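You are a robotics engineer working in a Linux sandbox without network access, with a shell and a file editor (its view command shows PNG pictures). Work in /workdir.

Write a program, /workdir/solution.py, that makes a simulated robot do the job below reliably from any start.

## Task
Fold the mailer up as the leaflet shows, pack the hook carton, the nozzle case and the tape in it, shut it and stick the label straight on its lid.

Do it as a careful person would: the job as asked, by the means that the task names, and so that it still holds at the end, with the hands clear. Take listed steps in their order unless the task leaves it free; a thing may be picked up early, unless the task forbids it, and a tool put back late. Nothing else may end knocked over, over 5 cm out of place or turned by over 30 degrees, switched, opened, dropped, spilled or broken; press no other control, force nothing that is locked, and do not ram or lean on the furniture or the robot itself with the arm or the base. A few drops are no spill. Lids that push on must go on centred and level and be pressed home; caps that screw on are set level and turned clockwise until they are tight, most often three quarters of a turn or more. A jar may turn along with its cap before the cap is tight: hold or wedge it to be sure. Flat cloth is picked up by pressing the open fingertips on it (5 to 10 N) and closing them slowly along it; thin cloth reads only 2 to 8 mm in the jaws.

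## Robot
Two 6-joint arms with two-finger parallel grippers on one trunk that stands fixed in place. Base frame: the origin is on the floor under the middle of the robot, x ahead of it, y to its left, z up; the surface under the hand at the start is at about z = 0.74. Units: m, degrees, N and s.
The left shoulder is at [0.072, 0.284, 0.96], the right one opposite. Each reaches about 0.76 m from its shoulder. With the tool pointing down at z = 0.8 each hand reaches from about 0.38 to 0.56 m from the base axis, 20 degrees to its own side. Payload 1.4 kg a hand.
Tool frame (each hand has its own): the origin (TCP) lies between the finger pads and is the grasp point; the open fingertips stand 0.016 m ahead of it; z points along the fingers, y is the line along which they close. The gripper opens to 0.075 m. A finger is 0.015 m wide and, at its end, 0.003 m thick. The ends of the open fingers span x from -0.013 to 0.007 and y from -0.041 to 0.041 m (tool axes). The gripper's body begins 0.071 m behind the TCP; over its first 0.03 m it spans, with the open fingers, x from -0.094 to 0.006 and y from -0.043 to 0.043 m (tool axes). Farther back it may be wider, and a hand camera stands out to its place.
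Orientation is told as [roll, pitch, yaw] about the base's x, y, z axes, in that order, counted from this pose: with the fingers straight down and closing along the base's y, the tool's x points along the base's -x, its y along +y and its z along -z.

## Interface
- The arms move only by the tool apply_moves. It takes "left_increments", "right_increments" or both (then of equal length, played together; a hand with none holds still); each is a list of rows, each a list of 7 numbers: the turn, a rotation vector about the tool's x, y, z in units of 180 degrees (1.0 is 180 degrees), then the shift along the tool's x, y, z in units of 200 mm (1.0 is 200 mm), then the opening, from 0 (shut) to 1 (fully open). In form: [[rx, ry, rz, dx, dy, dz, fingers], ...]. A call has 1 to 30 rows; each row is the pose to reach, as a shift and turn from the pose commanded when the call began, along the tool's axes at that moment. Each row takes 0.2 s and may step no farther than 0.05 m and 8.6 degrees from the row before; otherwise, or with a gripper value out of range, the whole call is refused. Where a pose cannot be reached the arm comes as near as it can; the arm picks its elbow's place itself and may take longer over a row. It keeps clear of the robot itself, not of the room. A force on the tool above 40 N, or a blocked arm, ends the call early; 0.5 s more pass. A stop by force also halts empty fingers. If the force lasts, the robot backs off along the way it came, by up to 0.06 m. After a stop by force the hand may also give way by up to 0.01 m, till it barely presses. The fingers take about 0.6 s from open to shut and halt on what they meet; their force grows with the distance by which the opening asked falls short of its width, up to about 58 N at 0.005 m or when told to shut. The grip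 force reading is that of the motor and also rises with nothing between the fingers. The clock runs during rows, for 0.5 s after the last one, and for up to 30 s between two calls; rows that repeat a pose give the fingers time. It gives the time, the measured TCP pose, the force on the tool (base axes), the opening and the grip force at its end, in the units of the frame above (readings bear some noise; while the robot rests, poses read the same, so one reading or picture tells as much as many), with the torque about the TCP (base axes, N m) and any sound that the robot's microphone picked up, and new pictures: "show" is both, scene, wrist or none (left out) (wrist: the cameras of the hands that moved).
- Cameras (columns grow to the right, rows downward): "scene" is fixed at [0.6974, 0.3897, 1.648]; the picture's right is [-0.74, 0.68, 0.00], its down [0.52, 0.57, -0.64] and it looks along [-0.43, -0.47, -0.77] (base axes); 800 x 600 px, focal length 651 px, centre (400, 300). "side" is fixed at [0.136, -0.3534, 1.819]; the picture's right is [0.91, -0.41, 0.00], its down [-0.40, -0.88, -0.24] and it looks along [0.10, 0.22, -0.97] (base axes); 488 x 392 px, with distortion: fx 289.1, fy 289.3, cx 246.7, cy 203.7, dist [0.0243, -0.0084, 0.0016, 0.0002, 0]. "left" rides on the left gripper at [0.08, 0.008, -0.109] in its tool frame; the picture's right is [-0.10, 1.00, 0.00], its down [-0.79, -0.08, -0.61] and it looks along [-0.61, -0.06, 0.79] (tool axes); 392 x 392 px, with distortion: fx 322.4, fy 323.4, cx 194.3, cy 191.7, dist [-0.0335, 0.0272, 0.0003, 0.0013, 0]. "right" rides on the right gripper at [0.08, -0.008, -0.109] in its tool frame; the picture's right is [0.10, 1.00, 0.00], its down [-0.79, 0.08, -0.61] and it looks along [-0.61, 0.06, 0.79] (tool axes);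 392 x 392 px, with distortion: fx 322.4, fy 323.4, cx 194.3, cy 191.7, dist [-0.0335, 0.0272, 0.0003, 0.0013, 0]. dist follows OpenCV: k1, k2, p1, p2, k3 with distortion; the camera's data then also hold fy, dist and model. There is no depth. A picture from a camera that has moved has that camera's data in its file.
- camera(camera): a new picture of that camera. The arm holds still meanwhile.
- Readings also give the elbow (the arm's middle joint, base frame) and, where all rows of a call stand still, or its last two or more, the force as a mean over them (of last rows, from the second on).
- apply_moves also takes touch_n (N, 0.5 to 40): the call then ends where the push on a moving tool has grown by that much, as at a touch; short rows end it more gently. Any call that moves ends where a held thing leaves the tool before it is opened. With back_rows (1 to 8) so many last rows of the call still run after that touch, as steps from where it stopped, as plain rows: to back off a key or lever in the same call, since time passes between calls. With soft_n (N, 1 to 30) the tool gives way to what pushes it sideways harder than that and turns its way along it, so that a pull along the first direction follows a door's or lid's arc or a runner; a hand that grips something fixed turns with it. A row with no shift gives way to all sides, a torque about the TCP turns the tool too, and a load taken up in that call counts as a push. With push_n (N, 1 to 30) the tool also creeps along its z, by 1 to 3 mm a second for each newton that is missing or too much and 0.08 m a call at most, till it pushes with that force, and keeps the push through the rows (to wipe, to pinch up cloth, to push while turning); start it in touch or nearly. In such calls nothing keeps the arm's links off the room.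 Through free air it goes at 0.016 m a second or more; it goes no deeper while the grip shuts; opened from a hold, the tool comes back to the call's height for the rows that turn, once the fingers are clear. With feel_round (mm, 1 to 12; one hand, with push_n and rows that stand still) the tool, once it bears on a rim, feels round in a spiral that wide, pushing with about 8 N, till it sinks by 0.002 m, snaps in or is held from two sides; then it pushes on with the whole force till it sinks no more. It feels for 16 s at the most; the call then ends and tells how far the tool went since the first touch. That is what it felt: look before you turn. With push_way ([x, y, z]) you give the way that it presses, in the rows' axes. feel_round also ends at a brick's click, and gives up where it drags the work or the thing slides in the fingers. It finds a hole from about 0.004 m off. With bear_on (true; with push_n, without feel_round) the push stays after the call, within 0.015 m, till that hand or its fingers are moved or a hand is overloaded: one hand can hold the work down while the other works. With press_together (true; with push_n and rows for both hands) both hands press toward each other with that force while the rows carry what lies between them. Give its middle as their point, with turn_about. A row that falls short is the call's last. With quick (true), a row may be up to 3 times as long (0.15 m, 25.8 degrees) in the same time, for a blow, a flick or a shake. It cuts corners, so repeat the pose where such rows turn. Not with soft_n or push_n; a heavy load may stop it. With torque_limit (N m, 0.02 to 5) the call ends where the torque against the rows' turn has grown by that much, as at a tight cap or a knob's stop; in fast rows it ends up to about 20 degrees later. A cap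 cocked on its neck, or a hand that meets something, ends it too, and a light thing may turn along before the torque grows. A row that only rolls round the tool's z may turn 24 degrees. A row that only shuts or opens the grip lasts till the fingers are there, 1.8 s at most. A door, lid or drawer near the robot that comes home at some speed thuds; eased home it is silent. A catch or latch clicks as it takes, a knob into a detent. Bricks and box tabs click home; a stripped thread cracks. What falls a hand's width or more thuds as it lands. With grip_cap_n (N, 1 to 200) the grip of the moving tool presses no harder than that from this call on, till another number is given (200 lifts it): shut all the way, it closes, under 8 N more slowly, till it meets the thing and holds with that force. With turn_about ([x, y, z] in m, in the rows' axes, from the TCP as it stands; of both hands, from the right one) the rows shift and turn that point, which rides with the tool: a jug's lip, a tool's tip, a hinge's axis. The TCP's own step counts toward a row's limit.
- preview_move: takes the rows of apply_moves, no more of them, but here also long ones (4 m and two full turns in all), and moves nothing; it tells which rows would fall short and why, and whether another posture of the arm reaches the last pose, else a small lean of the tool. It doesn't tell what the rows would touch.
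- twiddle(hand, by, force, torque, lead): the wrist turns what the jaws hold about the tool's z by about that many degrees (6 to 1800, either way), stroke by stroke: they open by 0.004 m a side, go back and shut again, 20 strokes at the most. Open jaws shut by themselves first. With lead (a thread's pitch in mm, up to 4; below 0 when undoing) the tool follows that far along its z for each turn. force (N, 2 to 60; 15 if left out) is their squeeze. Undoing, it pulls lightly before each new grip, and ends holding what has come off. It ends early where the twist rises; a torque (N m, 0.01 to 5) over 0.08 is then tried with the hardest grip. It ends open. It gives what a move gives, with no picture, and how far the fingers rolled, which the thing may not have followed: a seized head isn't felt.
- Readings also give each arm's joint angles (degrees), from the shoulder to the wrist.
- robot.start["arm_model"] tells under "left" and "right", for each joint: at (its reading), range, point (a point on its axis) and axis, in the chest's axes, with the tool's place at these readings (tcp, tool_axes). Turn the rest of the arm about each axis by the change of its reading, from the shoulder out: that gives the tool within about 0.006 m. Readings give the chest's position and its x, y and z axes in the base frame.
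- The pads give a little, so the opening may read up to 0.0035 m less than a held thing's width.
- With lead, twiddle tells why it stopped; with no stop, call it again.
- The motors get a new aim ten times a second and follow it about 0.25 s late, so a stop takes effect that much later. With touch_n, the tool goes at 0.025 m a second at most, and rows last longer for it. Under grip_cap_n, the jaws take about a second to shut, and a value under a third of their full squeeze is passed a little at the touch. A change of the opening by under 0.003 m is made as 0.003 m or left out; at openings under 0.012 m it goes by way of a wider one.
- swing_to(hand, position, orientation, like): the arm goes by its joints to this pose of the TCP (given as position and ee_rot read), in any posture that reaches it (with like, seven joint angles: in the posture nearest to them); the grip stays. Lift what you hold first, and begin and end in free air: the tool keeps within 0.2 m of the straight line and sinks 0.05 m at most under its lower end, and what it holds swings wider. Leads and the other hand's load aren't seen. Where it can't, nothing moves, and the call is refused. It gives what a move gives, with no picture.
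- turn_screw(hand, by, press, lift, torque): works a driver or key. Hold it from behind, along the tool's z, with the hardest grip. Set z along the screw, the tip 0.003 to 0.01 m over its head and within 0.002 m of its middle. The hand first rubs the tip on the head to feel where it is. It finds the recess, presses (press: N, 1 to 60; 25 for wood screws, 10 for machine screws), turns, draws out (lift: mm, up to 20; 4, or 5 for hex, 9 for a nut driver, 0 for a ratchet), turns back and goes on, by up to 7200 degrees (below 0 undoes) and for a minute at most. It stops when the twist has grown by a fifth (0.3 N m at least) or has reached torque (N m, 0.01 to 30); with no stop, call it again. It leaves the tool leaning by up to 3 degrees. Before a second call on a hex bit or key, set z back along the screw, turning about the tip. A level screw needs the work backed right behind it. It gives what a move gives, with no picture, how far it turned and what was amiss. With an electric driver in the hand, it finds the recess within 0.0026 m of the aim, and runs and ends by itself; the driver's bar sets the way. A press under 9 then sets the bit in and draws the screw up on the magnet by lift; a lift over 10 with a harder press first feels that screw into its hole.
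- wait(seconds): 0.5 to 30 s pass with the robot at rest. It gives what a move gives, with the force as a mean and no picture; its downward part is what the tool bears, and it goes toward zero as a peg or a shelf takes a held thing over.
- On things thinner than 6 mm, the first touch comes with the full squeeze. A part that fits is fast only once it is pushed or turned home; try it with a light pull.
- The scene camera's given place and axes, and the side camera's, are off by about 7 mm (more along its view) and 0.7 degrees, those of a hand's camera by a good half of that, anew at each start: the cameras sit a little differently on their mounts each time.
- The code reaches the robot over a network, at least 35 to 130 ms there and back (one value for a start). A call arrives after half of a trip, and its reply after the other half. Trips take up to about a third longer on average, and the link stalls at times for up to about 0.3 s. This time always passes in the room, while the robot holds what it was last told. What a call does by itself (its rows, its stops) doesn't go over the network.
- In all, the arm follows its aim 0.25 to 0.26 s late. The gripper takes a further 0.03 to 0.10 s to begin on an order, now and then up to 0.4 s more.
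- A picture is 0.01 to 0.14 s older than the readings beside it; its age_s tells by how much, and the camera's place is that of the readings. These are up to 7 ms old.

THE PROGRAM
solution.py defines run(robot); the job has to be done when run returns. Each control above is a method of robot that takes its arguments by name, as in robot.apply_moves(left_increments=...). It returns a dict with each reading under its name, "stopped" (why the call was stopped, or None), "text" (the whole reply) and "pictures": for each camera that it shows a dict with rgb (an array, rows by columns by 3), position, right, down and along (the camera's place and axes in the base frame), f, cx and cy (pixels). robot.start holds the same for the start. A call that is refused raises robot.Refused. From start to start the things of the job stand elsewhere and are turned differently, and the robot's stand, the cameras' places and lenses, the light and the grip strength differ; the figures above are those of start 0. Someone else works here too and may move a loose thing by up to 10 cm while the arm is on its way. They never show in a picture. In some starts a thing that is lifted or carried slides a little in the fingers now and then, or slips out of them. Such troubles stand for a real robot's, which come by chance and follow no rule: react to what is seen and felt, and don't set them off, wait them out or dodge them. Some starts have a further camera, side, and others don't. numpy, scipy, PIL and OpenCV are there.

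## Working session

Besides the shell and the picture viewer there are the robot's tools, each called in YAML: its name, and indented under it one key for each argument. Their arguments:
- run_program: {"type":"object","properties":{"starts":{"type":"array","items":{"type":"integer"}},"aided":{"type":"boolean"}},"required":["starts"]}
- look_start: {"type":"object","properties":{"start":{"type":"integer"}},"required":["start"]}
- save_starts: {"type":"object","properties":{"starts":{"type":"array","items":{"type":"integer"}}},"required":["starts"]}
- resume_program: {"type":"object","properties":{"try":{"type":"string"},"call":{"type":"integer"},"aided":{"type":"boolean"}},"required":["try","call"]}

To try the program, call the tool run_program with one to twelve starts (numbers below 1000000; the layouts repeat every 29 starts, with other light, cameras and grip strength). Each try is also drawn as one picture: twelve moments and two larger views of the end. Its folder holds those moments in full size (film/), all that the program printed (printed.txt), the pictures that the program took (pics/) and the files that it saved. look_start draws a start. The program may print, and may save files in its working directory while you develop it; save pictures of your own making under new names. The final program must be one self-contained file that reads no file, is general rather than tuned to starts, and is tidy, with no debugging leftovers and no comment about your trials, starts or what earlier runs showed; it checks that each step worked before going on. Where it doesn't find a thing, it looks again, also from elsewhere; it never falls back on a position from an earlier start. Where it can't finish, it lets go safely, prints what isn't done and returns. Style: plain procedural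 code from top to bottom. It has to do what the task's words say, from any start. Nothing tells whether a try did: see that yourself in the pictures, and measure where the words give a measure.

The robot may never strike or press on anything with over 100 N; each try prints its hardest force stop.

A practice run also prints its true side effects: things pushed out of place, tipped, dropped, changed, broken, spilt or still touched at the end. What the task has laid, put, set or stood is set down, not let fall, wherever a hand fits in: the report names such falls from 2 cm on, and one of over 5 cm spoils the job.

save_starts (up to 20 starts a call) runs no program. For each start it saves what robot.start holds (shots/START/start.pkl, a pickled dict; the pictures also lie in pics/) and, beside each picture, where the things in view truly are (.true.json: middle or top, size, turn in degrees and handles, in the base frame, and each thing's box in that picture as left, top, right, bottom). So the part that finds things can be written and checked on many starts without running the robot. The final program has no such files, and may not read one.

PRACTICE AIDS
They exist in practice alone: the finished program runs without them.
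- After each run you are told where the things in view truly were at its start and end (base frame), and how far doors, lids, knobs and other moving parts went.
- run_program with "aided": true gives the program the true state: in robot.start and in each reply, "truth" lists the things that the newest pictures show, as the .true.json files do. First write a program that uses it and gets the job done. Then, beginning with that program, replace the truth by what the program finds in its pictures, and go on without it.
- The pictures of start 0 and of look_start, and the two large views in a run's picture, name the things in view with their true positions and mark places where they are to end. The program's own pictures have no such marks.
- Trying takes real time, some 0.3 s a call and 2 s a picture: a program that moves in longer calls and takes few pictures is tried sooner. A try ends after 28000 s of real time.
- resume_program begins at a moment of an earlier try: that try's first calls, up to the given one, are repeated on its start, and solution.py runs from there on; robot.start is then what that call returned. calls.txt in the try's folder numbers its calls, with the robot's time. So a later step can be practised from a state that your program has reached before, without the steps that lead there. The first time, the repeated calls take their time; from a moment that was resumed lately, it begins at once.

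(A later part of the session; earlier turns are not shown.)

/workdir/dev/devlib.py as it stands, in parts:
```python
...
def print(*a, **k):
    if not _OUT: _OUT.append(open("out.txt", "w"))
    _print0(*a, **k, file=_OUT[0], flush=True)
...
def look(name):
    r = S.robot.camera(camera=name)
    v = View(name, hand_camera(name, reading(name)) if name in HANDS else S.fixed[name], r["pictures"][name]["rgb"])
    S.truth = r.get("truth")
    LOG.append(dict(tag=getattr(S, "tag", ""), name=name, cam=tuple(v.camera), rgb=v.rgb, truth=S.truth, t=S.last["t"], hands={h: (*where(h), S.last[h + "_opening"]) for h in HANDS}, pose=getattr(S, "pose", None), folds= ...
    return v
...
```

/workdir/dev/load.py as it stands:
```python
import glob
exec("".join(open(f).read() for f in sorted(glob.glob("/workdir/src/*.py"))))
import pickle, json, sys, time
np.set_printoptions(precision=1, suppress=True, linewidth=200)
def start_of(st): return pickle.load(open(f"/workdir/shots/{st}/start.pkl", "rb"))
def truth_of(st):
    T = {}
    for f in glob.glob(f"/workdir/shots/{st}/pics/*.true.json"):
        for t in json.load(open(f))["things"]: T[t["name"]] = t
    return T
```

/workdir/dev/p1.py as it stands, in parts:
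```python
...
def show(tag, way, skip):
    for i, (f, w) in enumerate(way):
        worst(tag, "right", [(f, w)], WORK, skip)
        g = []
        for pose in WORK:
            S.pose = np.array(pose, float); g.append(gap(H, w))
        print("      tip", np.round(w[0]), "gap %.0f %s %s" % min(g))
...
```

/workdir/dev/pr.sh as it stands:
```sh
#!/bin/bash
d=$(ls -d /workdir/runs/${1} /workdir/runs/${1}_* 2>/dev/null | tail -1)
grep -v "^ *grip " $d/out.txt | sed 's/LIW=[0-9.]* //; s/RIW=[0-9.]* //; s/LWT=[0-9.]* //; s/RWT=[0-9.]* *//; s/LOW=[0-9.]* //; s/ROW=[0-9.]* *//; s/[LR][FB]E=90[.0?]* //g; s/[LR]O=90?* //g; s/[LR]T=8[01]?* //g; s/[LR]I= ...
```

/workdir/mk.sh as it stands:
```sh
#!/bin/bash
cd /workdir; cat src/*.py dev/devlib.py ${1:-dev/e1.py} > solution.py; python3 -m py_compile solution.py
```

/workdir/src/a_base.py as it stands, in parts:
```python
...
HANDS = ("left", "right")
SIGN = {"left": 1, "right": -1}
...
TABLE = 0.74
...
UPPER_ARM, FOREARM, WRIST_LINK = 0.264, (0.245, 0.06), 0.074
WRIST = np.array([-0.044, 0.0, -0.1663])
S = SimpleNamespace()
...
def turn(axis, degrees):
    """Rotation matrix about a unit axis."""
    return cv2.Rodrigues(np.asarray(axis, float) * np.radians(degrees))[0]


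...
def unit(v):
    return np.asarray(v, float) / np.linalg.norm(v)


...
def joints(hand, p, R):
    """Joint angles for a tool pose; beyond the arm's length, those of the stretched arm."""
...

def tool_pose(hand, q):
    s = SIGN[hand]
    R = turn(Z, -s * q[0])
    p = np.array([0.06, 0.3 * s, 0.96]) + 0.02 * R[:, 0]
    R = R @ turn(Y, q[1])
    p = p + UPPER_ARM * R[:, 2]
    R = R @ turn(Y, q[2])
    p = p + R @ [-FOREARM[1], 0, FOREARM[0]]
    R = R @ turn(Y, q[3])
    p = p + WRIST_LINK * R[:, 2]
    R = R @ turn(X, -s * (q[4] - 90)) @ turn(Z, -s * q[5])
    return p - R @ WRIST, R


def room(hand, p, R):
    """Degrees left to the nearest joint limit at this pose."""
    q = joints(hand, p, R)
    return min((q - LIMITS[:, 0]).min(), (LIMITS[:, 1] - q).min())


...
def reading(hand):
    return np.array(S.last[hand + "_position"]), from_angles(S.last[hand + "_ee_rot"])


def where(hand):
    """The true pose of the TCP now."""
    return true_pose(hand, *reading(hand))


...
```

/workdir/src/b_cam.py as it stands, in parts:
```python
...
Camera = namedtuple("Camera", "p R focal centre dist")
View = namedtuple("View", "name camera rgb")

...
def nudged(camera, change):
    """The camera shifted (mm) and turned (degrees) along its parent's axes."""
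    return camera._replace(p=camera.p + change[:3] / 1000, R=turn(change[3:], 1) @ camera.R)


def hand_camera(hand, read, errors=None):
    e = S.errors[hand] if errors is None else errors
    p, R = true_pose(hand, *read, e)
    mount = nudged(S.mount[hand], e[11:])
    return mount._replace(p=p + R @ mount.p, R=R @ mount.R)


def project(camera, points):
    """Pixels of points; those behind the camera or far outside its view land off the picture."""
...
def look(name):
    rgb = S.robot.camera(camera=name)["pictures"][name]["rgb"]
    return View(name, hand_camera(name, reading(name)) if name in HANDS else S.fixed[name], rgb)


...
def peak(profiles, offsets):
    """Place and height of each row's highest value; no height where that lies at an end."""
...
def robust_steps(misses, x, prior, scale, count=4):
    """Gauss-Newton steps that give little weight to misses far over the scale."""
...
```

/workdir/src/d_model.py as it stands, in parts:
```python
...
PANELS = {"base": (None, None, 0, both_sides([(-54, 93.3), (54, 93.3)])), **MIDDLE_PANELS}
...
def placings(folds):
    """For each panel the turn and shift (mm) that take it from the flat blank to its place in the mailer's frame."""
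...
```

```bash
cd /workdir && F='^dragged\|^down\|^edge\|^ [lr] tip\|^ step\|^STOP\|^gripped\|^ hook\|^ nozzle\|^ tape\|^sightings\|count'; echo 21; dev/pr.sh 115_start21 | grep -v "$F" | sed 's/RW=-1[0-9]?* *//' | sed -n '1,4p;21,80p' | cut -c1-120; echo 12; dev/pr.sh 115_start12 | grep -v "$F" | sed 's/RW=-1[0-9]?* *//' | sed -n '1,6p;22,60p' | cut -c1-150; echo 17;  dev/pr.sh 115_start17 | grep -v "^dragged\|^down\|^edge\|^sightings\|count" | sed 's/RW=-1[0-9]?* *//' | sed -n '1,60p' | cut -c1-130
```

```text
21
off goal [-35. -50. -4.] 2.786111111111111
off goal [ -5. -15. -2.] 3.01322587311428
start t59 moved [0. 0.] 0 tilt 0 
gauge [ 6.8 -0.3 -0.1] pose [298.8 -65.3 0.9]
prepare_side:5 t309 moved [ 9. -1.] -1 tilt 0 front=78 back=63 LFE=88 RFE=82 RBE=77 RO=40 RT=3
prepare_side:7 t330 moved [0. 0.] 0 tilt 0 front=78 back=63? LFE=88 LO=44 RFE=82 RBE=77 RO=40 RT=3
CK 2 call 253 t 330.3 wall 897
lock_sides:2 t334 moved [-4. 1.9] 1 tilt 0 front=90 back=63 LFE=88? LO=43 RFE=85 RBE=77 RO=40 RT=3
pinch_ears:18 t344 moved [0. 0.] 0 tilt 0 front=90 back=77 LFE=88 LBE=78 LO=43 RFE=84 RBE=77? RO=38 RT=3
pinch_ears:30 t349 moved [ 4. -2.] 0 tilt 0 front=89 back=77? LO=38 RFE=84 RBE=81 RO=37 RT=3
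lock_sides:5 t358 moved [0. 0.] -1 tilt 0 front=90 back=87 LFE=91 LBE=91 LO=38 RFE=84? RBE=81? RO=37? RT=3
SOUND heard: click, click
slid LBE=91.7 LFE=92.0 RBE=89.5 RFE=89.5 
lock_sides:10 t388 moved [ 5. -0.9] 1 tilt 0 front=90 back=88 LFE=91? LBE=91? LO=38? RT=82 RI=98
SOUND heard: click, click
slid BW=88.1 FW=90.5 LBE=89.9 LFE=89.8 RFE=89.5 
lock_sides:15 t414 moved [ 0. -1.] 0 tilt 0 front=90? back=89 RT=82 RI=97
CK 3 call 335 t 417.4 wall 1160
pack:5 t442 moved [-0. 2.] -1 tilt 0 front=90 back=89 RT=82 RI=97
pack:5 t468 moved [-0. 1.] 0 tilt 0 front=90 back=89 RT=82 RI=97
pack:5 t492 moved [-1. -2.] 1 tilt 0 front=90 back=89 RT=82 RI=97
CK 4 call 393 t 495.1 wall 1260
crease_lid:4 t525 moved [ 22.8 -11.3] 1 tilt 0 front=90 back=89 RT=82 RI=97?
ROOM right [22, 11, 0, -11]
SHORT out of reach ['right hand out of reach, approached as far as the arm can: row 19 (row 19: joint 4 at its end (1 is
peak BW=86.2 FW=90.4 LBE=89.5 LFE=89.5 L=-36.0 RLW=-17.2
crease_lid:8 t560 moved [14.8 -0.3] 1 tilt 1 front=90 back=89 RT=82 RI=97?
crease_lid:10 t577 moved [ 3. -1.] 0 tilt 2 front=90 back=89 RT=82 RI=97?
squeezed FW=90.0 LBE=89.5 LFE=89.5 L=-18.5 RLW=-15.9 
crease_lid:12 t588 moved [2. 1.] 1 tilt 2 front=90 back=89 LI=100 RT=82 RI=97?
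crease_lid:17 t620 moved [19.8 7.7] -0 tilt 0 front=90 back=89 lid=-18 LI=100? RT=84 RI=97
crease_lid:19 t637 moved [1. 0.] 0 tilt 0 front=90 back=89 lid=-18? LW=49 LI=100? RT=84 RI=96
squeezed FW=89.9 LLW=146.4 L=-19.0 RBE=89.8 RFE=89.8 
crease_lid:21 t648 moved [ 3. -1.] -1 tilt 1 front=90 back=90 lid=-18? LW=79 LI=100? RT=84 RI=96
CK 5 call 528 t 648.0 wall 1749
close:3 t658 moved [-1.2 -1. ] -0 tilt 0 front=90? back=90? lid=-18? LW=79 LI=100 RT=84 RI=95
ROOM right [26, 16, 7, -1]
-10 90 BW=90.0 FW=89.9 LLW=78.9 L=-11.9 RBE=89.5 RLW=-15.6 
-6 102 BW=90.2 FW=89.9 LLW=78.9 L=-11.0 RBE=89.5 RLW=-15.6 
8 115 BW=90.6 FW=89.9 LLW=78.8 L=-9.7 RBE=89.5 RLW=-15.6 
14 118 BW=91.0 LLW=78.8 L=-8.2 RBE=89.5 RLW=-15.6 
27 118 BW=91.0 FW=89.9 LLW=78.8 RBE=89.5 RLW=-15.6 TF=13.3
40 118 BW=90.4 FW=89.9 LLW=78.8 L=14.8 RBE=89.5 RLW=-15.6 TF=31.4
52 118 BW=90.2 FW=89.9 LLW=81.4 L=21.3 RBE=89.5 RLW=-15.6 TF=38.9
63 118 BW=89.9 FW=89.9 LLW=81.9 L=21.8 RBE=89.5 RLW=-15.6 TF=44.3
68 30 BW=85.2 FW=89.4 LLW=88.5 L=67.7 RBE=89.4 RLW=-15.6 TF=3.6
72 12 BW=83.0 FW=87.3 LLW=88.5 L=71.6 RBE=89.4 RLW=-15.6 TF=-4.5
SHORT stopped in row 4 (right hand): the force on the tool passed its limit at 45 N (the readings are from after the sto
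90 5 BW=87.9 FW=91.2 LLW=88.5 L=63.2 RBE=89.5 RLW=-15.6 TF=13.2
close:6 t698 moved [-48. 46.9] 2 tilt 0 front=90? back=90 lid=36 flap=-10 LW=87 LI=100 RT=84 RI=95
CK 6 call 574 t 698.0 wall 1884
scoop 35 20
under ([0.331, 0.307, 0.815], -122.0, 0, [0.814, 0.817]) [0.362, 0.287, 0.777]
up ([0.331, 0.305, 0.825], -122.0, 0, [0.814, 0.835]) [0.362, 0.287, 0.777]
shut ([0.333, 0.304, 0.824], -122.0, 0, [0.815, 0.833]) [0.364, 0.287, 0.777]
off ([0.325, 0.304, 0.863], -124.0, 50, [0.815, 0.912]) [0.362, 0.29, 0.777]
ROOM left [36, 33, 29, 0]
ROOM left [0]
laid label off [35.9 97.9 1. ] yaw 164 tilt 133 z [ 33. 101.] lid 67.9 box [0.407, -0.094]
pinned label off [ 35.8 101.1 -3. ] yaw 163 tilt 136 z [29. 96.] lid 80.7 box [0.407, -0.093]
ROOM left [0]
ROOM left [-4]
SHORT out of reach ['left hand out of reach, approached as far as the arm can: row 3 (row 3: joint 6 at its end (1 is at
free ([0.349, 0.015, 0.793], -39.0, 75, [0.743, 0.844]) None
12
off goal [-40. -50. -28.] 2.0453791960215497
off goal [ -5. -10. -14.] 2.27584431630972
off goal [ 0. 0. -8.] 2.3284293410692083
start t114 moved [0. 0.] 0 tilt 0 
gauge [-4.7 -3.9 -1. ] pose [298.3 -39.9 -4. ]
CK 0 call 95 t 114.1 wall 187
prepare_side:5 t365 moved [ 5. -1.] -2 tilt 0 front=79 back=62 LFE=82 RFE=82 RBE=78 RO=40 RT=6
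prepare_side:7 t386 moved [0. 0.] 0 tilt 0 front=79 back=62? LFE=82 LO=43 LT=3 RFE=82 RBE=78 RO=40 RT=6
CK 2 call 293 t 385.9 wall 960
lock_sides:2 t389 moved [-1.1 2. ] 1 tilt 0 front=89 back=62? LFE=84 LO=41 LT=3 RFE=84 RBE=78 RO=40 RT=6
pinch_ears:18 t399 moved [1. 0.] 0 tilt 0 front=89 back=77 LFE=84 LBE=78 LO=41 LT=3 RFE=84 RBE=78? RO=38 RT=6?
pinch_ears:30 t405 moved [ 3. -1.9] 0 tilt 0 front=89 back=77? LO=37 LT=3 RFE=83 RBE=84 RO=38 RT=6
lock_sides:5 t416 moved [ 3. -0.9] -1 tilt 0 front=89 back=90 LO=37 LT=3 RFE=83? RBE=84? RO=38? RT=6?
SOUND heard: click, click
slid LBE=90.9 LFE=91.1 RBE=89.8 RFE=89.8 
lock_sides:10 t443 moved [3.9 3.1] 0 tilt 0 front=90 back=91 LO=37? LT=3 RI=99
SOUND heard: click, click
slid FW=88.4 LBE=89.5 LFE=89.5 RFE=89.5 
lock_sides:15 t470 moved [ 3.1 -1.9] 0 tilt 0 front=90? back=89 RI=98
CK 3 call 374 t 472.8 wall 1217
SHORT out of reach ["right hand out of reach, approached as far as the arm can: row 4 (row 4: the arm would meet the robot's body; short by 
SHORT out of reach ["right hand out of reach, approached as far as the arm can: row 1 (row 1: the arm would meet the robot's body; short by 
SHORT out of reach ["right hand out of reach, approached as far as the arm can: row 1 (row 1: the arm would meet the robot's body; short by 
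SHORT out of reach ["right hand out of reach, approached as far as the arm can: row 1 (row 1: the arm would meet the robot's body; short by 
SHORT out of reach ["right hand out of reach, approached as far as the arm can: row 1 (row 1: the arm would meet the robot's body; short by 
SHORT out of reach ["right hand out of reach, approached as far as the arm can: row 1 (row 1: the arm would meet the robot's body; short by 
FAILED too many stops
17
off goal [ 30. -10. -10.] 2.474478197974788
off goal [15. -0. -6.] 2.5158123191401405
off goal [10. -0. -4.] 2.47119341563786
start t81 moved [0. 0.] 0 tilt 0 
gauge [ 9.5 -0.5 -0.3] pose [371.5 99.5 -0.3]
CK 0 call 70 t 80.6 wall 120
take_ear:5 t92 moved [0. 0.] 0 tilt 0 
lift: floor -2.4 held 13.9
raise_back_wall:6 t128 moved [4.2 5.8] -0 tilt 0 back=24 RBE=28
ROOM right [-11]
STOP out of reach
SHORT out of reach ['right hand out of reach, approached as far as the arm can: row 10 (row 10: joint 4 at its end (1 is at the sh
raise_back_wall:19 t154 moved [17.2 21.9] -7 tilt 0 back=75 RBE=3 
take_ear:5 t161 moved [0. 0.] 0 tilt 0 back=76 RBE=3? 
lift: floor -1.8 held 13.9
raise_front_wall:6 t197 moved [-8.5 15.5] 7 tilt 7 front=84 back=65 RFE=8 RBE=3 
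CK 1 call 162 t 208.1 wall 400
prepare_side:1 t223 moved [ 4.5 -9.5] 1 tilt 0 front=81 back=70 RFE=11 RBE=3? 
prepare_side:3 t241 moved [0. 0.] 0 tilt 0 front=81 back=61 RFE=11 RBE=77 
prepare_side:5 t258 moved [ 2. -0.] 0 tilt 0 front=81 back=61 RFE=80 RBE=77? 
prepare_side:7 t278 moved [0. 0.] 0 tilt 0 front=80 back=61? RFE=80 RBE=77? RO=43 RT=6
prepare_sides:6 t283 moved [5.5 5.5] 1 tilt 0 front=79 back=61? RFE=80 RBE=77? RO=41 RT=6
prepare_side:1 t295 moved [4. 2.] 0 tilt 0 front=79 back=63 RFE=80 RBE=77 RO=41 RT=6
prepare_side:3 t314 moved [ 1. -0.] 0 tilt 0 front=79 back=62 RFE=80 RBE=77 RO=40 RT=6
prepare_side:5 t331 moved [ 5. -1.1] -2 tilt 0 front=78 back=63 LFE=85 RFE=80 RBE=77 RO=40 RT=6
prepare_side:7 t350 moved [-0. 1.] 0 tilt 0 front=78 back=63? LFE=85 LO=43 LT=6 LI=2 RFE=80 RBE=77 RO=40 RT=6
CK 2 call 284 t 350.5 wall 867
lock_sides:2 t354 moved [-1. 1.] 1 tilt 0 front=89 back=63? LFE=85 LO=43 LT=6 LI=2 RFE=84 RBE=77 RO=39 RT=6
pinch_ears:18 t363 moved [1. 1.] 1 tilt 0 front=89 back=76 LFE=85 LBE=76 LO=43 LT=6 LI=2 RFE=83 RBE=77? RO=37 RT=6
 step l tip [12.5 88.9 11.5] lag [ 1.5 -1.1 2.4] rot [-0.1 -0.6 -0.4] F [-5.5 -0.1 10.7] op 2.8 
 step l tip [13.2 88.4 9.5] lag [ 2.2 -1.6 2.9] rot [-0.1 -0.8 -0.3] F [-5.6 1. 12.5] op 3.1 
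pinch_ears:30 t368 moved [ 3. -1.] -1 tilt 0 front=89 back=76? LFE=91 LO=39 LT=6 RFE=82 RBE=80 RO=33 RT=6
lock_sides:5 t376 moved [2. 0.] 0 tilt 0 front=89 back=88 LFE=91 LBE=91 LO=39 LT=6 RFE=82? RBE=80? RO=33? RT=6
slid LBE=90.6 LFE=90.8 RBE=89.4 RFE=89.4 
 r tip [ -0.8 -85.7 13.6] lag [ 7.2 4.3 11.6] rot [ 0.4 -1.7 -0.4] F [-4.9 -2.5 19.7] op 19.8 
FAILED the right wall does not lock
```

```bash
cd /workdir && python3 - <<'E'
import pickle
L=pickle.load(open("runs/115_start1/log.pkl","rb"))
out=[];last=None
for i,e in enumerate(L):
    k=(e["tag"],e["t"])
    if k!=last: out.append("%d:%s"%(i,e["tag"]))
    last=k
print(" ".join(out))
print([len(e["truth"]) for e in L[40:80]])
E
python3 dev/show.py 115_start1 "range(43,59)" 392 4
```

```text
0: 2: 4: 6: 7: 8: 9: 10: 11: 12: 13: 14: 15: 16: 17: 18: 19: 20:start 22:take_ear:5 26:raise_back_wall:6 30:raise_back_wall:19 34:take_ear:5 38:raise_front_wall:6 42:prepare_side:1 46:prepare_side:3 50:prepare_side:5 54:prepare_side:7 58:prepare_sides:6 62:prepare_side:1 66:prepare_side:3 70:prepare_side:5 74:prepare_side:7 78:lock_sides:2 82:pinch_ears:18 86:pinch_ears:30 90:lock_sides:5 94:slid 95:lock_sides:10 99:slid 100:lock_sides:15 104:find hook carton 107:pack:5 111:find nozzle case 114:pack:5 118:find tape 121:pack:5 125:crease_lid:4 129:peak 130:crease_lid:8 134:crease_lid:10 138:squeezed 139:crease_lid:12 143:crease_lid:17 147:crease_lid:19 151:squeezed 152:crease_lid:21 156:close:3 160:1 90 161:5 102 162:8 115 163:14 118 164:27 118 165:40 118 166:52 118 167:63 118 168:68 30 169:72 12 170:90 5 171:close:6 175:find label 178:under 179:up 180:shut 181:off 183:laid 184:pinned 185:free 186:end
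[16, 16, 16, 16, 16, 16, 16, 16, 16, 16, 16, 16, 16, 16, 16, 16, 16, 16, 16, 16, 16, 16, 16, 16, 16, 16, 16, 16, 16, 16, 16, 16, 16, 16, 16, 16, 16, 16, 16, 16]
```

View /workdir/v/a.png

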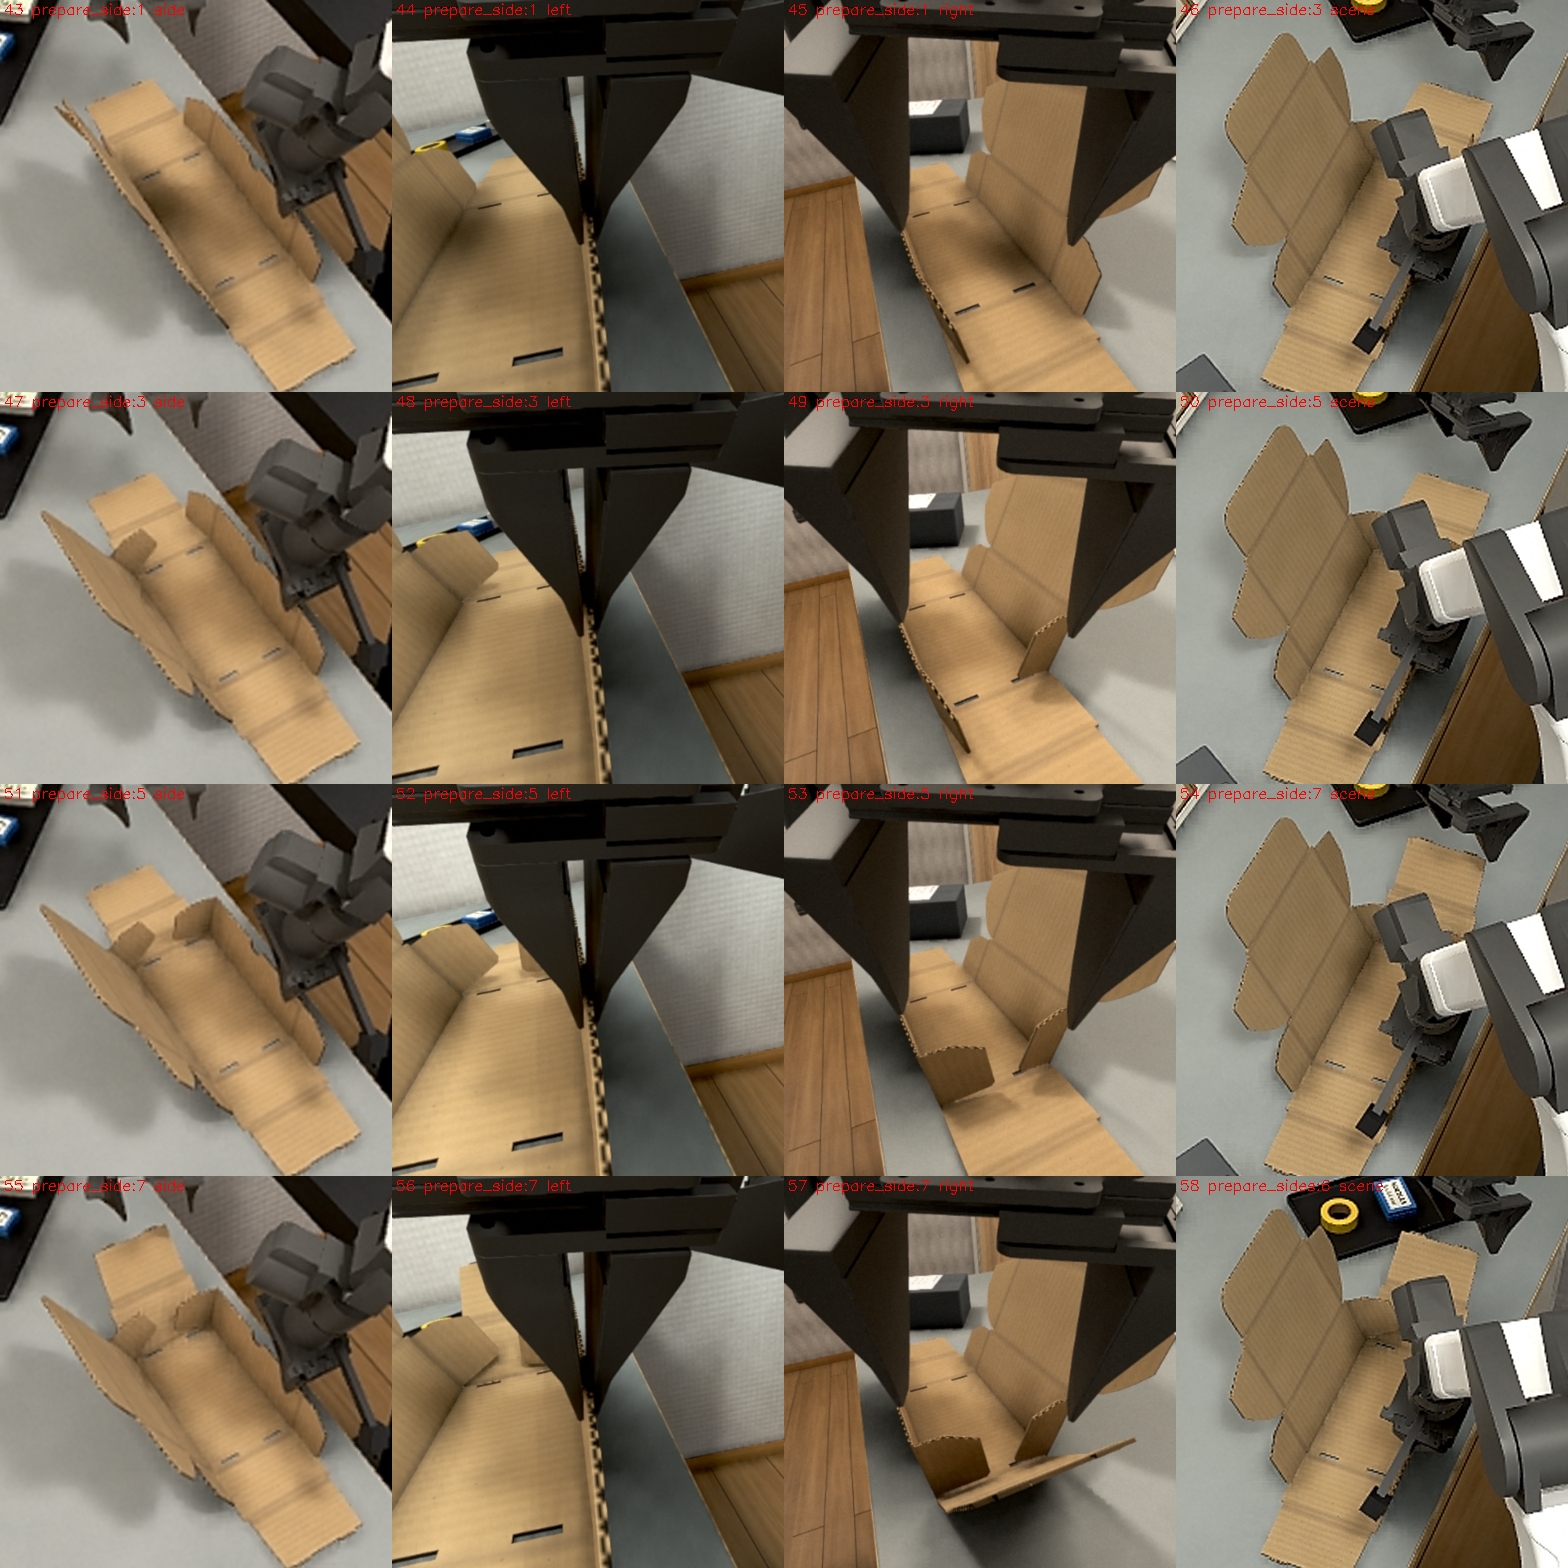

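```bash
cd /workdir && python3 dev/show.py 115_start1 "[82,83,84,85,100,101,102,103,139,140,141,142,156,157,158,159]" 392 4
```

```text
(no output)
```

View /workdir/v/a.png

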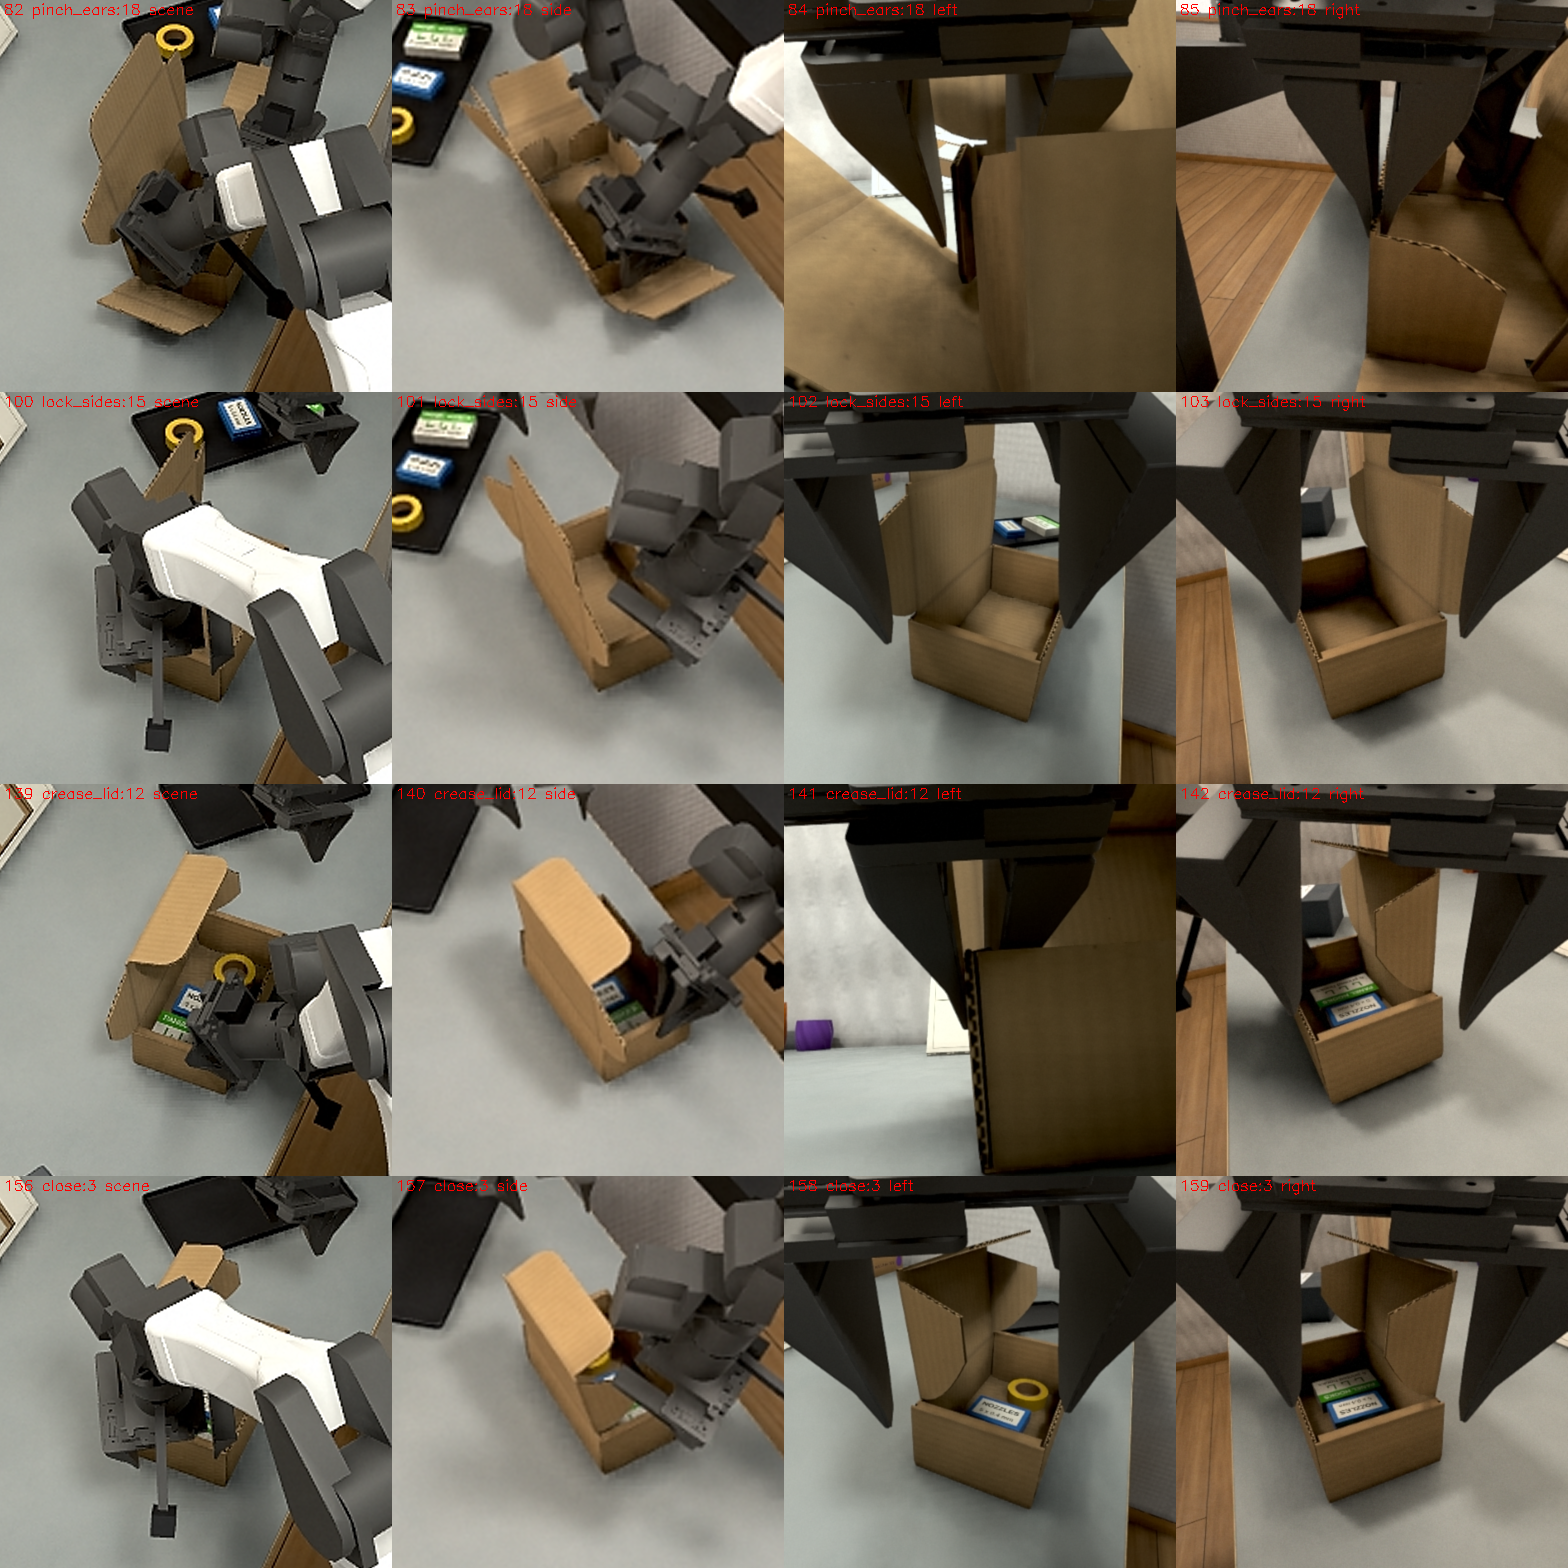

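```bash
cd /workdir && cat > src/d_see.py <<'E'


# ---------------------------------------------------------------- seeing the mailer

HINGES = list(PANELS)[1:]
Edges = namedtuple("Edges", "panel flat pixels out free weight")


def panel_tables():
    """A map of the flat blank that tells the panel at each mm, and points along all panels' outlines."""
    flat, marks = np.full((440, 500), -1, np.int8), []
    for index, (*_, outline) in enumerate(PANELS.values()):
        corners = np.array(outline, float)
        cv2.fillPoly(flat, [np.int32((corners + [130, 250])[:, ::-1] * 16)], index, shift=4)
        sense = np.sign(cv2.contourArea(np.float32(corners), oriented=True))
        for a, b in zip(corners, np.roll(corners, -1, 0)):
            count, along = int(np.linalg.norm(b - a) / 5), unit(b - a)
            marks += [(index, *(a + (b - a) * (k + 0.5) / count), 1.5, sense * along[1], -sense * along[0], 0)
                      for k in range(count)]
    marks = np.array(marks)
    return flat, np.int32(marks[:, 0]), marks[:, 1:4], marks[:, 4:]


FLAT_MAP, MARK_PANEL, MARK_AT, MARK_OUT = panel_tables()


def panels_at(state):
    """Turn and shift (mm) of each panel, from the mailer's x, y, z, roll, pitch and yaw and its folds."""
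    axes = turn(Z, state[5]) @ turn([state[3], state[4], 0], 1)
    R, p = map(np.array, zip(*placings(dict(zip(HINGES, state[6:]))).values()))
    return axes @ R, p @ axes.T + state[:3] + [0, 0, TABLE * 1000]


def first_hit(panels, eye, targets):
    """For the ray to each target: how far before it the first panel lies (mm), and the target's height over that."""
    R, p = panels
    start, end = np.einsum("pi,pij->pj", eye - p, R)[:, None], (targets - p[:, None]) @ R
    part = (1.5 - start[..., 2]) / (end[..., 2] - start[..., 2] + 1e-9)
    u, v = (np.clip(start[..., k] + part * (end[..., k] - start[..., k]) + shift + 0.5, 0, size - 1).astype(int)
            for k, shift, size in zip((0, 1), (130, 250), FLAT_MAP.shape))
    part = np.where((FLAT_MAP[u, v] == np.arange(len(R))[:, None]) & (part > 0), part, np.inf)
    height = np.abs(end[part.argmin(0), np.arange(len(targets)), 2] - 1.5)
    return (1 - part.min(0)) * np.linalg.norm(targets - eye, axis=1), height


def block(xs, ys, zs):
    return np.array([(x, y, z) for x in xs for y in ys for z in zs]) / 1000


def robot_mask(view):
    """Where in the picture the arms may hide something."""
    mask = np.zeros(view.rgb.shape[:2], np.uint8)
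    for hand, (p, R, opening) in view.hands.items():
        half = opening * 500
        parts = [np.vstack([block((-8, 8), (s * half - s, s * (half + 4)), [17]),
                            block((-38, 8), (s * half - s, s * (half + 11)), [-16]),
                            block((-64, 8), (s * half - s, s * (half + 20)), [-50, -70])]) for s in (1, -1)]
        parts.append(block((-96, 8), (-52, 52), (-105, -66)))
        if hand != view.name:
            parts += [block((-75, -13), (-31, 31), (-205, -100)), block((-10, 98), (-18, 18), (-135, -102))]
            q = joints(hand, p, R)
            chain = [tool_pose(hand, q, upto)[0] for upto in (1, 2, 3, 4)]
            for centre in np.vstack([np.linspace(a, b, 8) for a, b in zip(chain, chain[1:])]):
                depth = (centre - view.camera.p) @ view.camera.R[:, 2]
                if depth > 0.08 and view.name not in HANDS:
                    cv2.circle(mask, np.int32(project(view.camera, centre)).tolist(), int(0.048 * view.camera.focal[0] / depth), 1, -1)
        for part in parts:
            points = part @ R.T + p
            points = points[(points - view.camera.p) @ view.camera.R[:, 2] > 0.01]
            if len(points) > 2:
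                cv2.fillConvexPoly(mask, cv2.convexHull(np.int32(project(view.camera, points))), 1)
    return cv2.dilate(mask, np.ones((7, 7) if view.name in HANDS else (5, 5), np.uint8)) > 0


def layers(view):
    """The picture's warmth and brightness, blank where the arms are."""
    smooth = cv2.GaussianBlur(np.float32(view.rgb), (0, 0), 0.7)
    smooth[robot_mask(view)] = np.nan
    return np.dstack([smooth[..., 0] - smooth[..., 2], smooth.mean(-1)])


def seen_edges(camera, panels, marks):
    """Those marks that lie on an outline of the card as this camera sees it."""
    panel, eye = MARK_PANEL[marks], camera.p * 1000
    R, p = panels[0][panel], panels[1][panel]
    points, outward = np.einsum("nij,nj->ni", R, MARK_AT[marks]) + p, np.einsum("nij,nj->ni", R, MARK_OUT[marks])
    rays, along = points - eye, np.cross(outward, R[:, :, 2])
    face = -np.sign((outward * rays).sum(1) * (R[:, :, 2] * rays).sum(1))[:, None]
    points += 1.5 * face * R[:, :, 2]
    aside = np.cross(along, rays)
    aside *= np.sign((aside * (outward + face * R[:, :, 2])).sum(1, keepdims=True)) / np.linalg.norm(aside, axis=1)[:, None]
    before, height = first_hit(panels, eye, np.vstack([points - aside, points + 2.5 * aside]))
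    (inside, outside), (own, gap) = before.reshape(2, -1), height.reshape(2, -1)
    free = np.isinf(outside)
    pixels = project(camera, points / 1000)
    step = project(camera, (points + along) / 1000) - pixels
    length = np.linalg.norm(step, axis=1) + 1e-9
    out = np.c_[-step[:, 1], step[:, 0]] / length[:, None]
    out *= np.sign(((project(camera, (points + aside) / 1000) - pixels) * out).sum(1, keepdims=True))
    keep = ((inside < 0) | (own < 2.6)) & (free | (outside < 0) & (gap > 5)) & (rays @ camera.R[:, 2] > 40)
    edges = Edges(panel, MARK_AT[marks] + 1.5 * face * Z, pixels, out, free, np.minimum(1, length * 1.5))
    return Edges(*(field[keep] for field in edges))


def find_edges(picture, edges, span):
    """Search across each edge for so many pixels: where the card ends, and how clearly (0 to 1; nan where hidden)."""
    if not len(edges.pixels):
        return np.zeros(0), np.zeros(0)
    offsets, along = np.arange(-span - 3, span + 3.01, 0.5), edges.out[:, ::-1] * [-1, 1]
    line = edges.pixels[:, None] + offsets[:, None] * edges.out[:, None]
    warm, light = np.mean([cv2.remap(picture, np.float32(line + k * along[:, None]), None, cv2.INTER_LINEAR,
                                     borderValue=(np.nan,) * 4) for k in (-1.5, 0, 1.5)], 0).transpose(2, 0, 1)
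    card = np.clip((warm / (light + 10) - 0.22) / 0.15, 0, 1)
    ending = (warm[:, 4:-8] - warm[:, 8:-4]) / (0.14 * light[:, :-12] + 5) * card[:, :-12] * (1 - 0.7 * card[:, 12:])
    shading = np.abs(np.log((light[:, 4:-8] + 10) / (light[:, 8:-4] + 10))) / 0.1 * card[:, :-12] * card[:, 12:]
    response = np.maximum(ending, np.tanh(shading / 1.5) * np.where(edges.free, 0.6, 1)[:, None])
    hidden = np.isnan(response[:, len(offsets) // 2 - 6])
    shift, strength = peak(np.nan_to_num(response) * (1 - 0.2 * (offsets[6:-6] / span) ** 2), offsets[6:-6])
    return shift, np.where(hidden, np.nan, np.clip(strength, 0, 1))


def agreement(cameras, pictures, state, marks, span=2):
    """How many of the marks' edges the pictures show, less a share of those that they ought to show."""
    panels, total = panels_at(state), 0
    for camera, picture in zip(cameras, pictures):
        edges = seen_edges(camera, panels, marks)
        total += np.nansum(edges.weight * (find_edges(picture, edges, span)[1] - np.where(edges.free, 0.45, 0.35)))
    return total


def fit_mailer(views, guess, doubt):
    """The mailer's state that puts its edges on those in the pictures, from a guess and its doubt.

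    Each camera may be a little off. Gives the state, how uncertain it is and the share of its outline that was found.
    """
    pictures, count, marks = [layers(view) for view in views], len(guess), np.arange(len(MARK_AT))
    sizes = np.concatenate([doubt] + [[2] * 3 + [0.5] * 3 if view.name in HANDS else [1] * 3 + [0.03] * 3 for view in views])
    x = np.zeros(len(sizes))

    def cameras(x):
        return [nudged(view.camera, change) for view, change in zip(views, x[count:].reshape(-1, 6))]

    def settle(x, reach):
        panels, matches, shares = panels_at(guess + x[:count]), [], np.zeros(2)
        for camera, picture in zip(cameras(x), pictures):
            edges = seen_edges(camera, panels, marks)
            scale = camera.focal[0] / max(200, np.linalg.norm(panels[1][0] - camera.p * 1000))
            span = max(2, round(reach * scale))
            shift, strength = find_edges(picture, edges, span)
            use = (strength > 0.4) & (edges.free | (reach < 7))
            noise = np.hypot(0.4, np.where(edges.free, 0.5, 1.2) * scale) + (span - 2) / 4
            matches.append((edges.panel[use], edges.flat[use], (edges.pixels + shift[:, None] * edges.out)[use],
                            (edges.out * (np.sqrt(strength * edges.weight) / noise)[:, None])[use]))
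            shares += (edges.free & use).sum(), (edges.free & ~np.isnan(strength)).sum()

        def misses(x):
            R, p = panels_at(guess + x[:count])
            return np.concatenate([
                ((project(camera, (np.einsum("nij,nj->ni", R[panel], flat) + p[panel]) / 1000) - found) * out).sum(1)
                for camera, (panel, flat, found, out) in zip(cameras(x), matches)])

        return *robust_steps(misses, x, np.diag(4 / sizes ** 2), 1.0, 2), shares[0] / max(shares[1], 40)

    def scan(x, hinge):
        index, below = 6 + HINGES.index(hinge), {hinge}
        for name, (parent, *_) in PANELS.items():
            below |= {name} if parent in below else set()
        moved = marks[np.isin(MARK_PANEL, [list(PANELS).index(name) for name in below])]
        changes = np.arange(-2.5 * doubt[index], 2.5 * doubt[index], 1 if hinge in ("back", "lid") else 2)
        moved, views_now, trial = moved[::1 + len(moved) // 150], cameras(x), np.tile(x, (len(changes), 1))
        trial[:, index] = changes
        merit = [agreement(views_now, pictures, guess + row[:count], moved) for row in trial]
        return trial[np.argmax(merit - 1.5 * (changes / doubt[index]) ** 2)]

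    for reach in (24, 16, 10, 6, 4):
        if reach < 3 * doubt[0]:
            x, *_ = settle(x, reach)
    for hinge in HINGES:
        if doubt[6 + HINGES.index(hinge)] > 4:
            x = scan(x, hinge)
    for reach in (5, 3, 2, 2):
        x, covariance, share = settle(x, reach)
    S.cameras = cameras(x)
    return guess + x[:count], 2 * np.sqrt(np.diag(covariance))[:count], share
E
python3 - <<'E'
def sub(f,a,b,c=1):
    s=open(f).read(); assert a in s,(f,a); open(f,'w').write(s.replace(a,b,c))
sub("src/a_base.py",'''def tool_pose(hand, q):
    s = SIGN[hand]
    R = turn(Z, -s * q[0])
    p = np.array([0.06, 0.3 * s, 0.96]) + 0.02 * R[:, 0]
    R = R @ turn(Y, q[1])
    p = p + UPPER_ARM * R[:, 2]
    R = R @ turn(Y, q[2])
    p = p + R @ [-FOREARM[1], 0, FOREARM[0]]
    R = R @ turn(Y, q[3])
    p = p + WRIST_LINK * R[:, 2]
    R = R @ turn(X, -s * (q[4] - 90)) @ turn(Z, -s * q[5])
    return p - R @ WRIST, R
''','''def arm_chain(hand, q):
    """Shoulder, elbow, forearm's end and wrist at these joint angles, and the tool's axes."""
    s = SIGN[hand]
    R = turn(Z, -s * q[0])
    chain = [np.array([0.06, 0.3 * s, 0.96]) + 0.02 * R[:, 0]]
    for angle, link in zip(q[1:4], ([0, 0, UPPER_ARM], [-FOREARM[1], 0, FOREARM[0]], [0, 0, WRIST_LINK])):
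        R = R @ turn(Y, angle)
        chain.append(chain[-1] + R @ link)
    return chain, R @ turn(X, -s * (q[4] - 90)) @ turn(Z, -s * q[5])


def tool_pose(hand, q):
    chain, R = arm_chain(hand, q)
    return chain[-1] - R @ WRIST, R
''')
sub("src/d_see.py",'''            q = joints(hand, p, R)
            chain = [tool_pose(hand, q, upto)[0] for upto in (1, 2, 3, 4)]
''','''            chain = arm_chain(hand, joints(hand, p, R))[0]
''')
sub("src/b_cam.py",'"name camera rgb")','"name camera rgb hands")')
sub("src/b_cam.py",'''    return View(name, hand_camera(name, reading(name)) if name in HANDS else S.fixed[name], rgb)''','''    camera = hand_camera(name, reading(name)) if name in HANDS else S.fixed[name]
    return View(name, camera, rgb, {hand: (*where(hand), S.last[hand + "_opening"]) for hand in HANDS})''')
sub("dev/devlib.py",'''r["pictures"][name]["rgb"])
''','''r["pictures"][name]["rgb"], {h: (*where(h), S.last[h + "_opening"]) for h in HANDS})
''')
E
cat > dev/data.py <<'E'
exec(open("/workdir/dev/load.py").read())
FULL = {"front": "front wall", "back": "back wall", "lid": "lid", "flap": "tuck flap"}
for _h in HANDS: FULL.update({_h + " front ear": _h + " front ear", _h + " back ear": _h + " back ear", _h + " wing": _h + " lid wing", _h + " outer": _h + " outer wall", _h + " top": _h + " wall top", _h + " inner": _h + " inner wall"})
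SHORT = {k: "".join(w[0] for w in k.split()).upper() if " " in k else k for k in FULL}
def truth_state(T):
    """x,y (mm), yaw from pivots; folds"""
    A, B = [], []
    for k, uv in (("front", (-54, 0)), ("back", (54, 0)), ("left outer", (0, 93.3)), ("right outer", (0, -93.3))):
        if "mailer " + FULL[k] in T: A.append(uv); B.append(np.array(T["mailer " + FULL[k]]["pivot"][:2]) * 1000)
    yaws = []
    if "mailer" in T: A.append((0, 0)); B.append(np.array(T["mailer"]["centre"][:2]) * 1000); yaws.append((T["mailer"]["yaw"] + 180) % 180 - 90)
    for k in ("front", "back", "lid", "flap"):
        if "mailer " + FULL[k] in T: a = np.array(T["mailer " + FULL[k]]["axis"]); a = a * np.sign(a[1]); yaws.append(np.degrees(np.arctan2(-a[0], a[1])))
    if not A or not yaws: return None
    yaw = np.mean(yaws); c = (np.array(B) - np.array(A) @ turn(Z, yaw)[:2, :2].T).mean(0)
    return np.r_[c, yaw]
def cases(run):
    d = f"/workdir/runs/{run}"; L = pickle.load(open(d + "/log.pkl", "rb")); ck = pickle.load(open(d + "/ck_0.pkl", "rb"))
    groups = []
    for i, e in enumerate(L):
        if not groups or (groups[-1][0]["tag"], groups[-1][0]["t"]) != (e["tag"], e["t"]): groups.append([])
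        e["i"] = i; groups[-1].append(e)
    out = []; last = {k: 0.0 for k in FULL}
    for g in groups:
        T = {t["name"]: t for e in g for t in e["truth"] or []}
        fresh = {k: T["mailer " + n]["now"] for k, n in FULL.items() if "mailer " + n in T}
        ts = truth_state(T)
        if ts is not None:
            a, gg = ck["anchor"], ck["gauge"]; ts = np.r_[(a[:2] + gg[:2]) * 1000 + turn(Z, gg[2])[:2, :2] @ (ts[:2] - a[:2] * 1000), ts[2] + gg[2]]
        out.append(dict(tag=g[0]["tag"], i=g[0]["i"], views=[View(e["name"], Camera(*e["cam"]), e["rgb"], e["hands"]) for e in g], prior=g[0]["pose"], truth=ts, fresh=fresh, T=T, tilt=T.get("mailer", {}).get("tilt"), folds0=g[0]["folds"], ck=ck))
    for n, c in enumerate(out):
        last.update(c["fresh"]); c["folds"] = dict(last)
    return out
def overlay(views, state, cams=None, size=392, mask=True):
    ims = []; panels = panels_at(state)
    for k, v in enumerate(views):
        cam = cams[k] if cams else v.camera; im = v.rgb[..., ::-1].copy()
        if mask: m = robot_mask(v); im[m] = im[m] * 0.6 + np.array([100, 0, 0])
        if v.name in HANDS: s = size / 392; M = np.array([[-s, 0, size - 1], [0, -s, size - 1]])
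        else:
            c = np.array([state[0] / 1000 + 0.02, state[1] / 1000, 0.8]); q = project(cam, c); s = size / 2 / (cam.focal[0] * 0.24 / np.linalg.norm(c - cam.p))
            M = np.array([[s, 0, size / 2 - q[0] * s], [0, s, size / 2 - q[1] * s]])
        im = cv2.warpAffine(im, M, (size, size), flags=cv2.INTER_CUBIC)
        e = seen_edges(cam, panels, np.arange(len(MARK_AT))); sh, st = find_edges(layers(v), e, 2)
        for p, f, t in zip(e.pixels @ M[:, :2].T + M[:, 2], e.free, st):
            if np.abs(p).max() < 3000: cv2.circle(im, np.int32(p * 8).tolist(), 9, (160, 160, 160) if np.isnan(t) else (0, 0, 255) if t < 0.4 else (0, 255, 0) if f else (255, 255, 0), -1, cv2.LINE_AA, 3)
        ims.append(im)
    return np.hstack(ims)
def true_vec(c): return np.r_[c["truth"][:2], 0, 0, 0, c["truth"][2], [c["folds"][k] for k in HINGES]]
E
cat > dev/t18.py <<'E'
exec(open("/workdir/dev/data.py").read())
C=[c for c in cases(sys.argv[1]) if len(c["views"])==4]
rows=[]
for i in eval(sys.argv[2]):
    c=C[i]; print(c["tag"], c["truth"], c["tilt"], {SHORT[k]:v for k,v in c["fresh"].items()})
    rows.append(overlay(c["views"],true_vec(c),size=450))
cv2.imwrite("v/a.png",np.vstack(rows))
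E
python3 dev/t18.py 115_start1 "[0,9,19]"
```

```text
take_ear:5 [ 368.9 -105.8    2.3] 0 {'back': -0.0, 'lid': 0.0, 'LBE': 0.0, 'LW': 0.0, 'LO': 0.0, 'LT': 0.0, 'LI': -0.0, 'RO': -0.0, 'RT': 0.1, 'RI': -0.0}
prepare_sides:6 [ 397.  -113.3    0.9] 0 {'front': 79.2, 'LFE': 1.2, 'LBE': 0.7, 'LO': 0.1, 'LT': 0.9, 'LI': 0.0, 'RFE': 82.8, 'RO': 41.1, 'RT': 6.2, 'RI': 1.8}
lock_sides:15 [ 416.5 -112.6   -3. ] 0 {'LFE': 89.5, 'LBE': 89.5, 'LW': 0.0, 'LO': 89.6, 'LT': 80.3, 'LI': 99.0, 'RFE': 89.5, 'RBE': 89.5, 'RW': -16.7, 'RO': 89.6, 'RT': 81.1, 'RI': 98.1}
```

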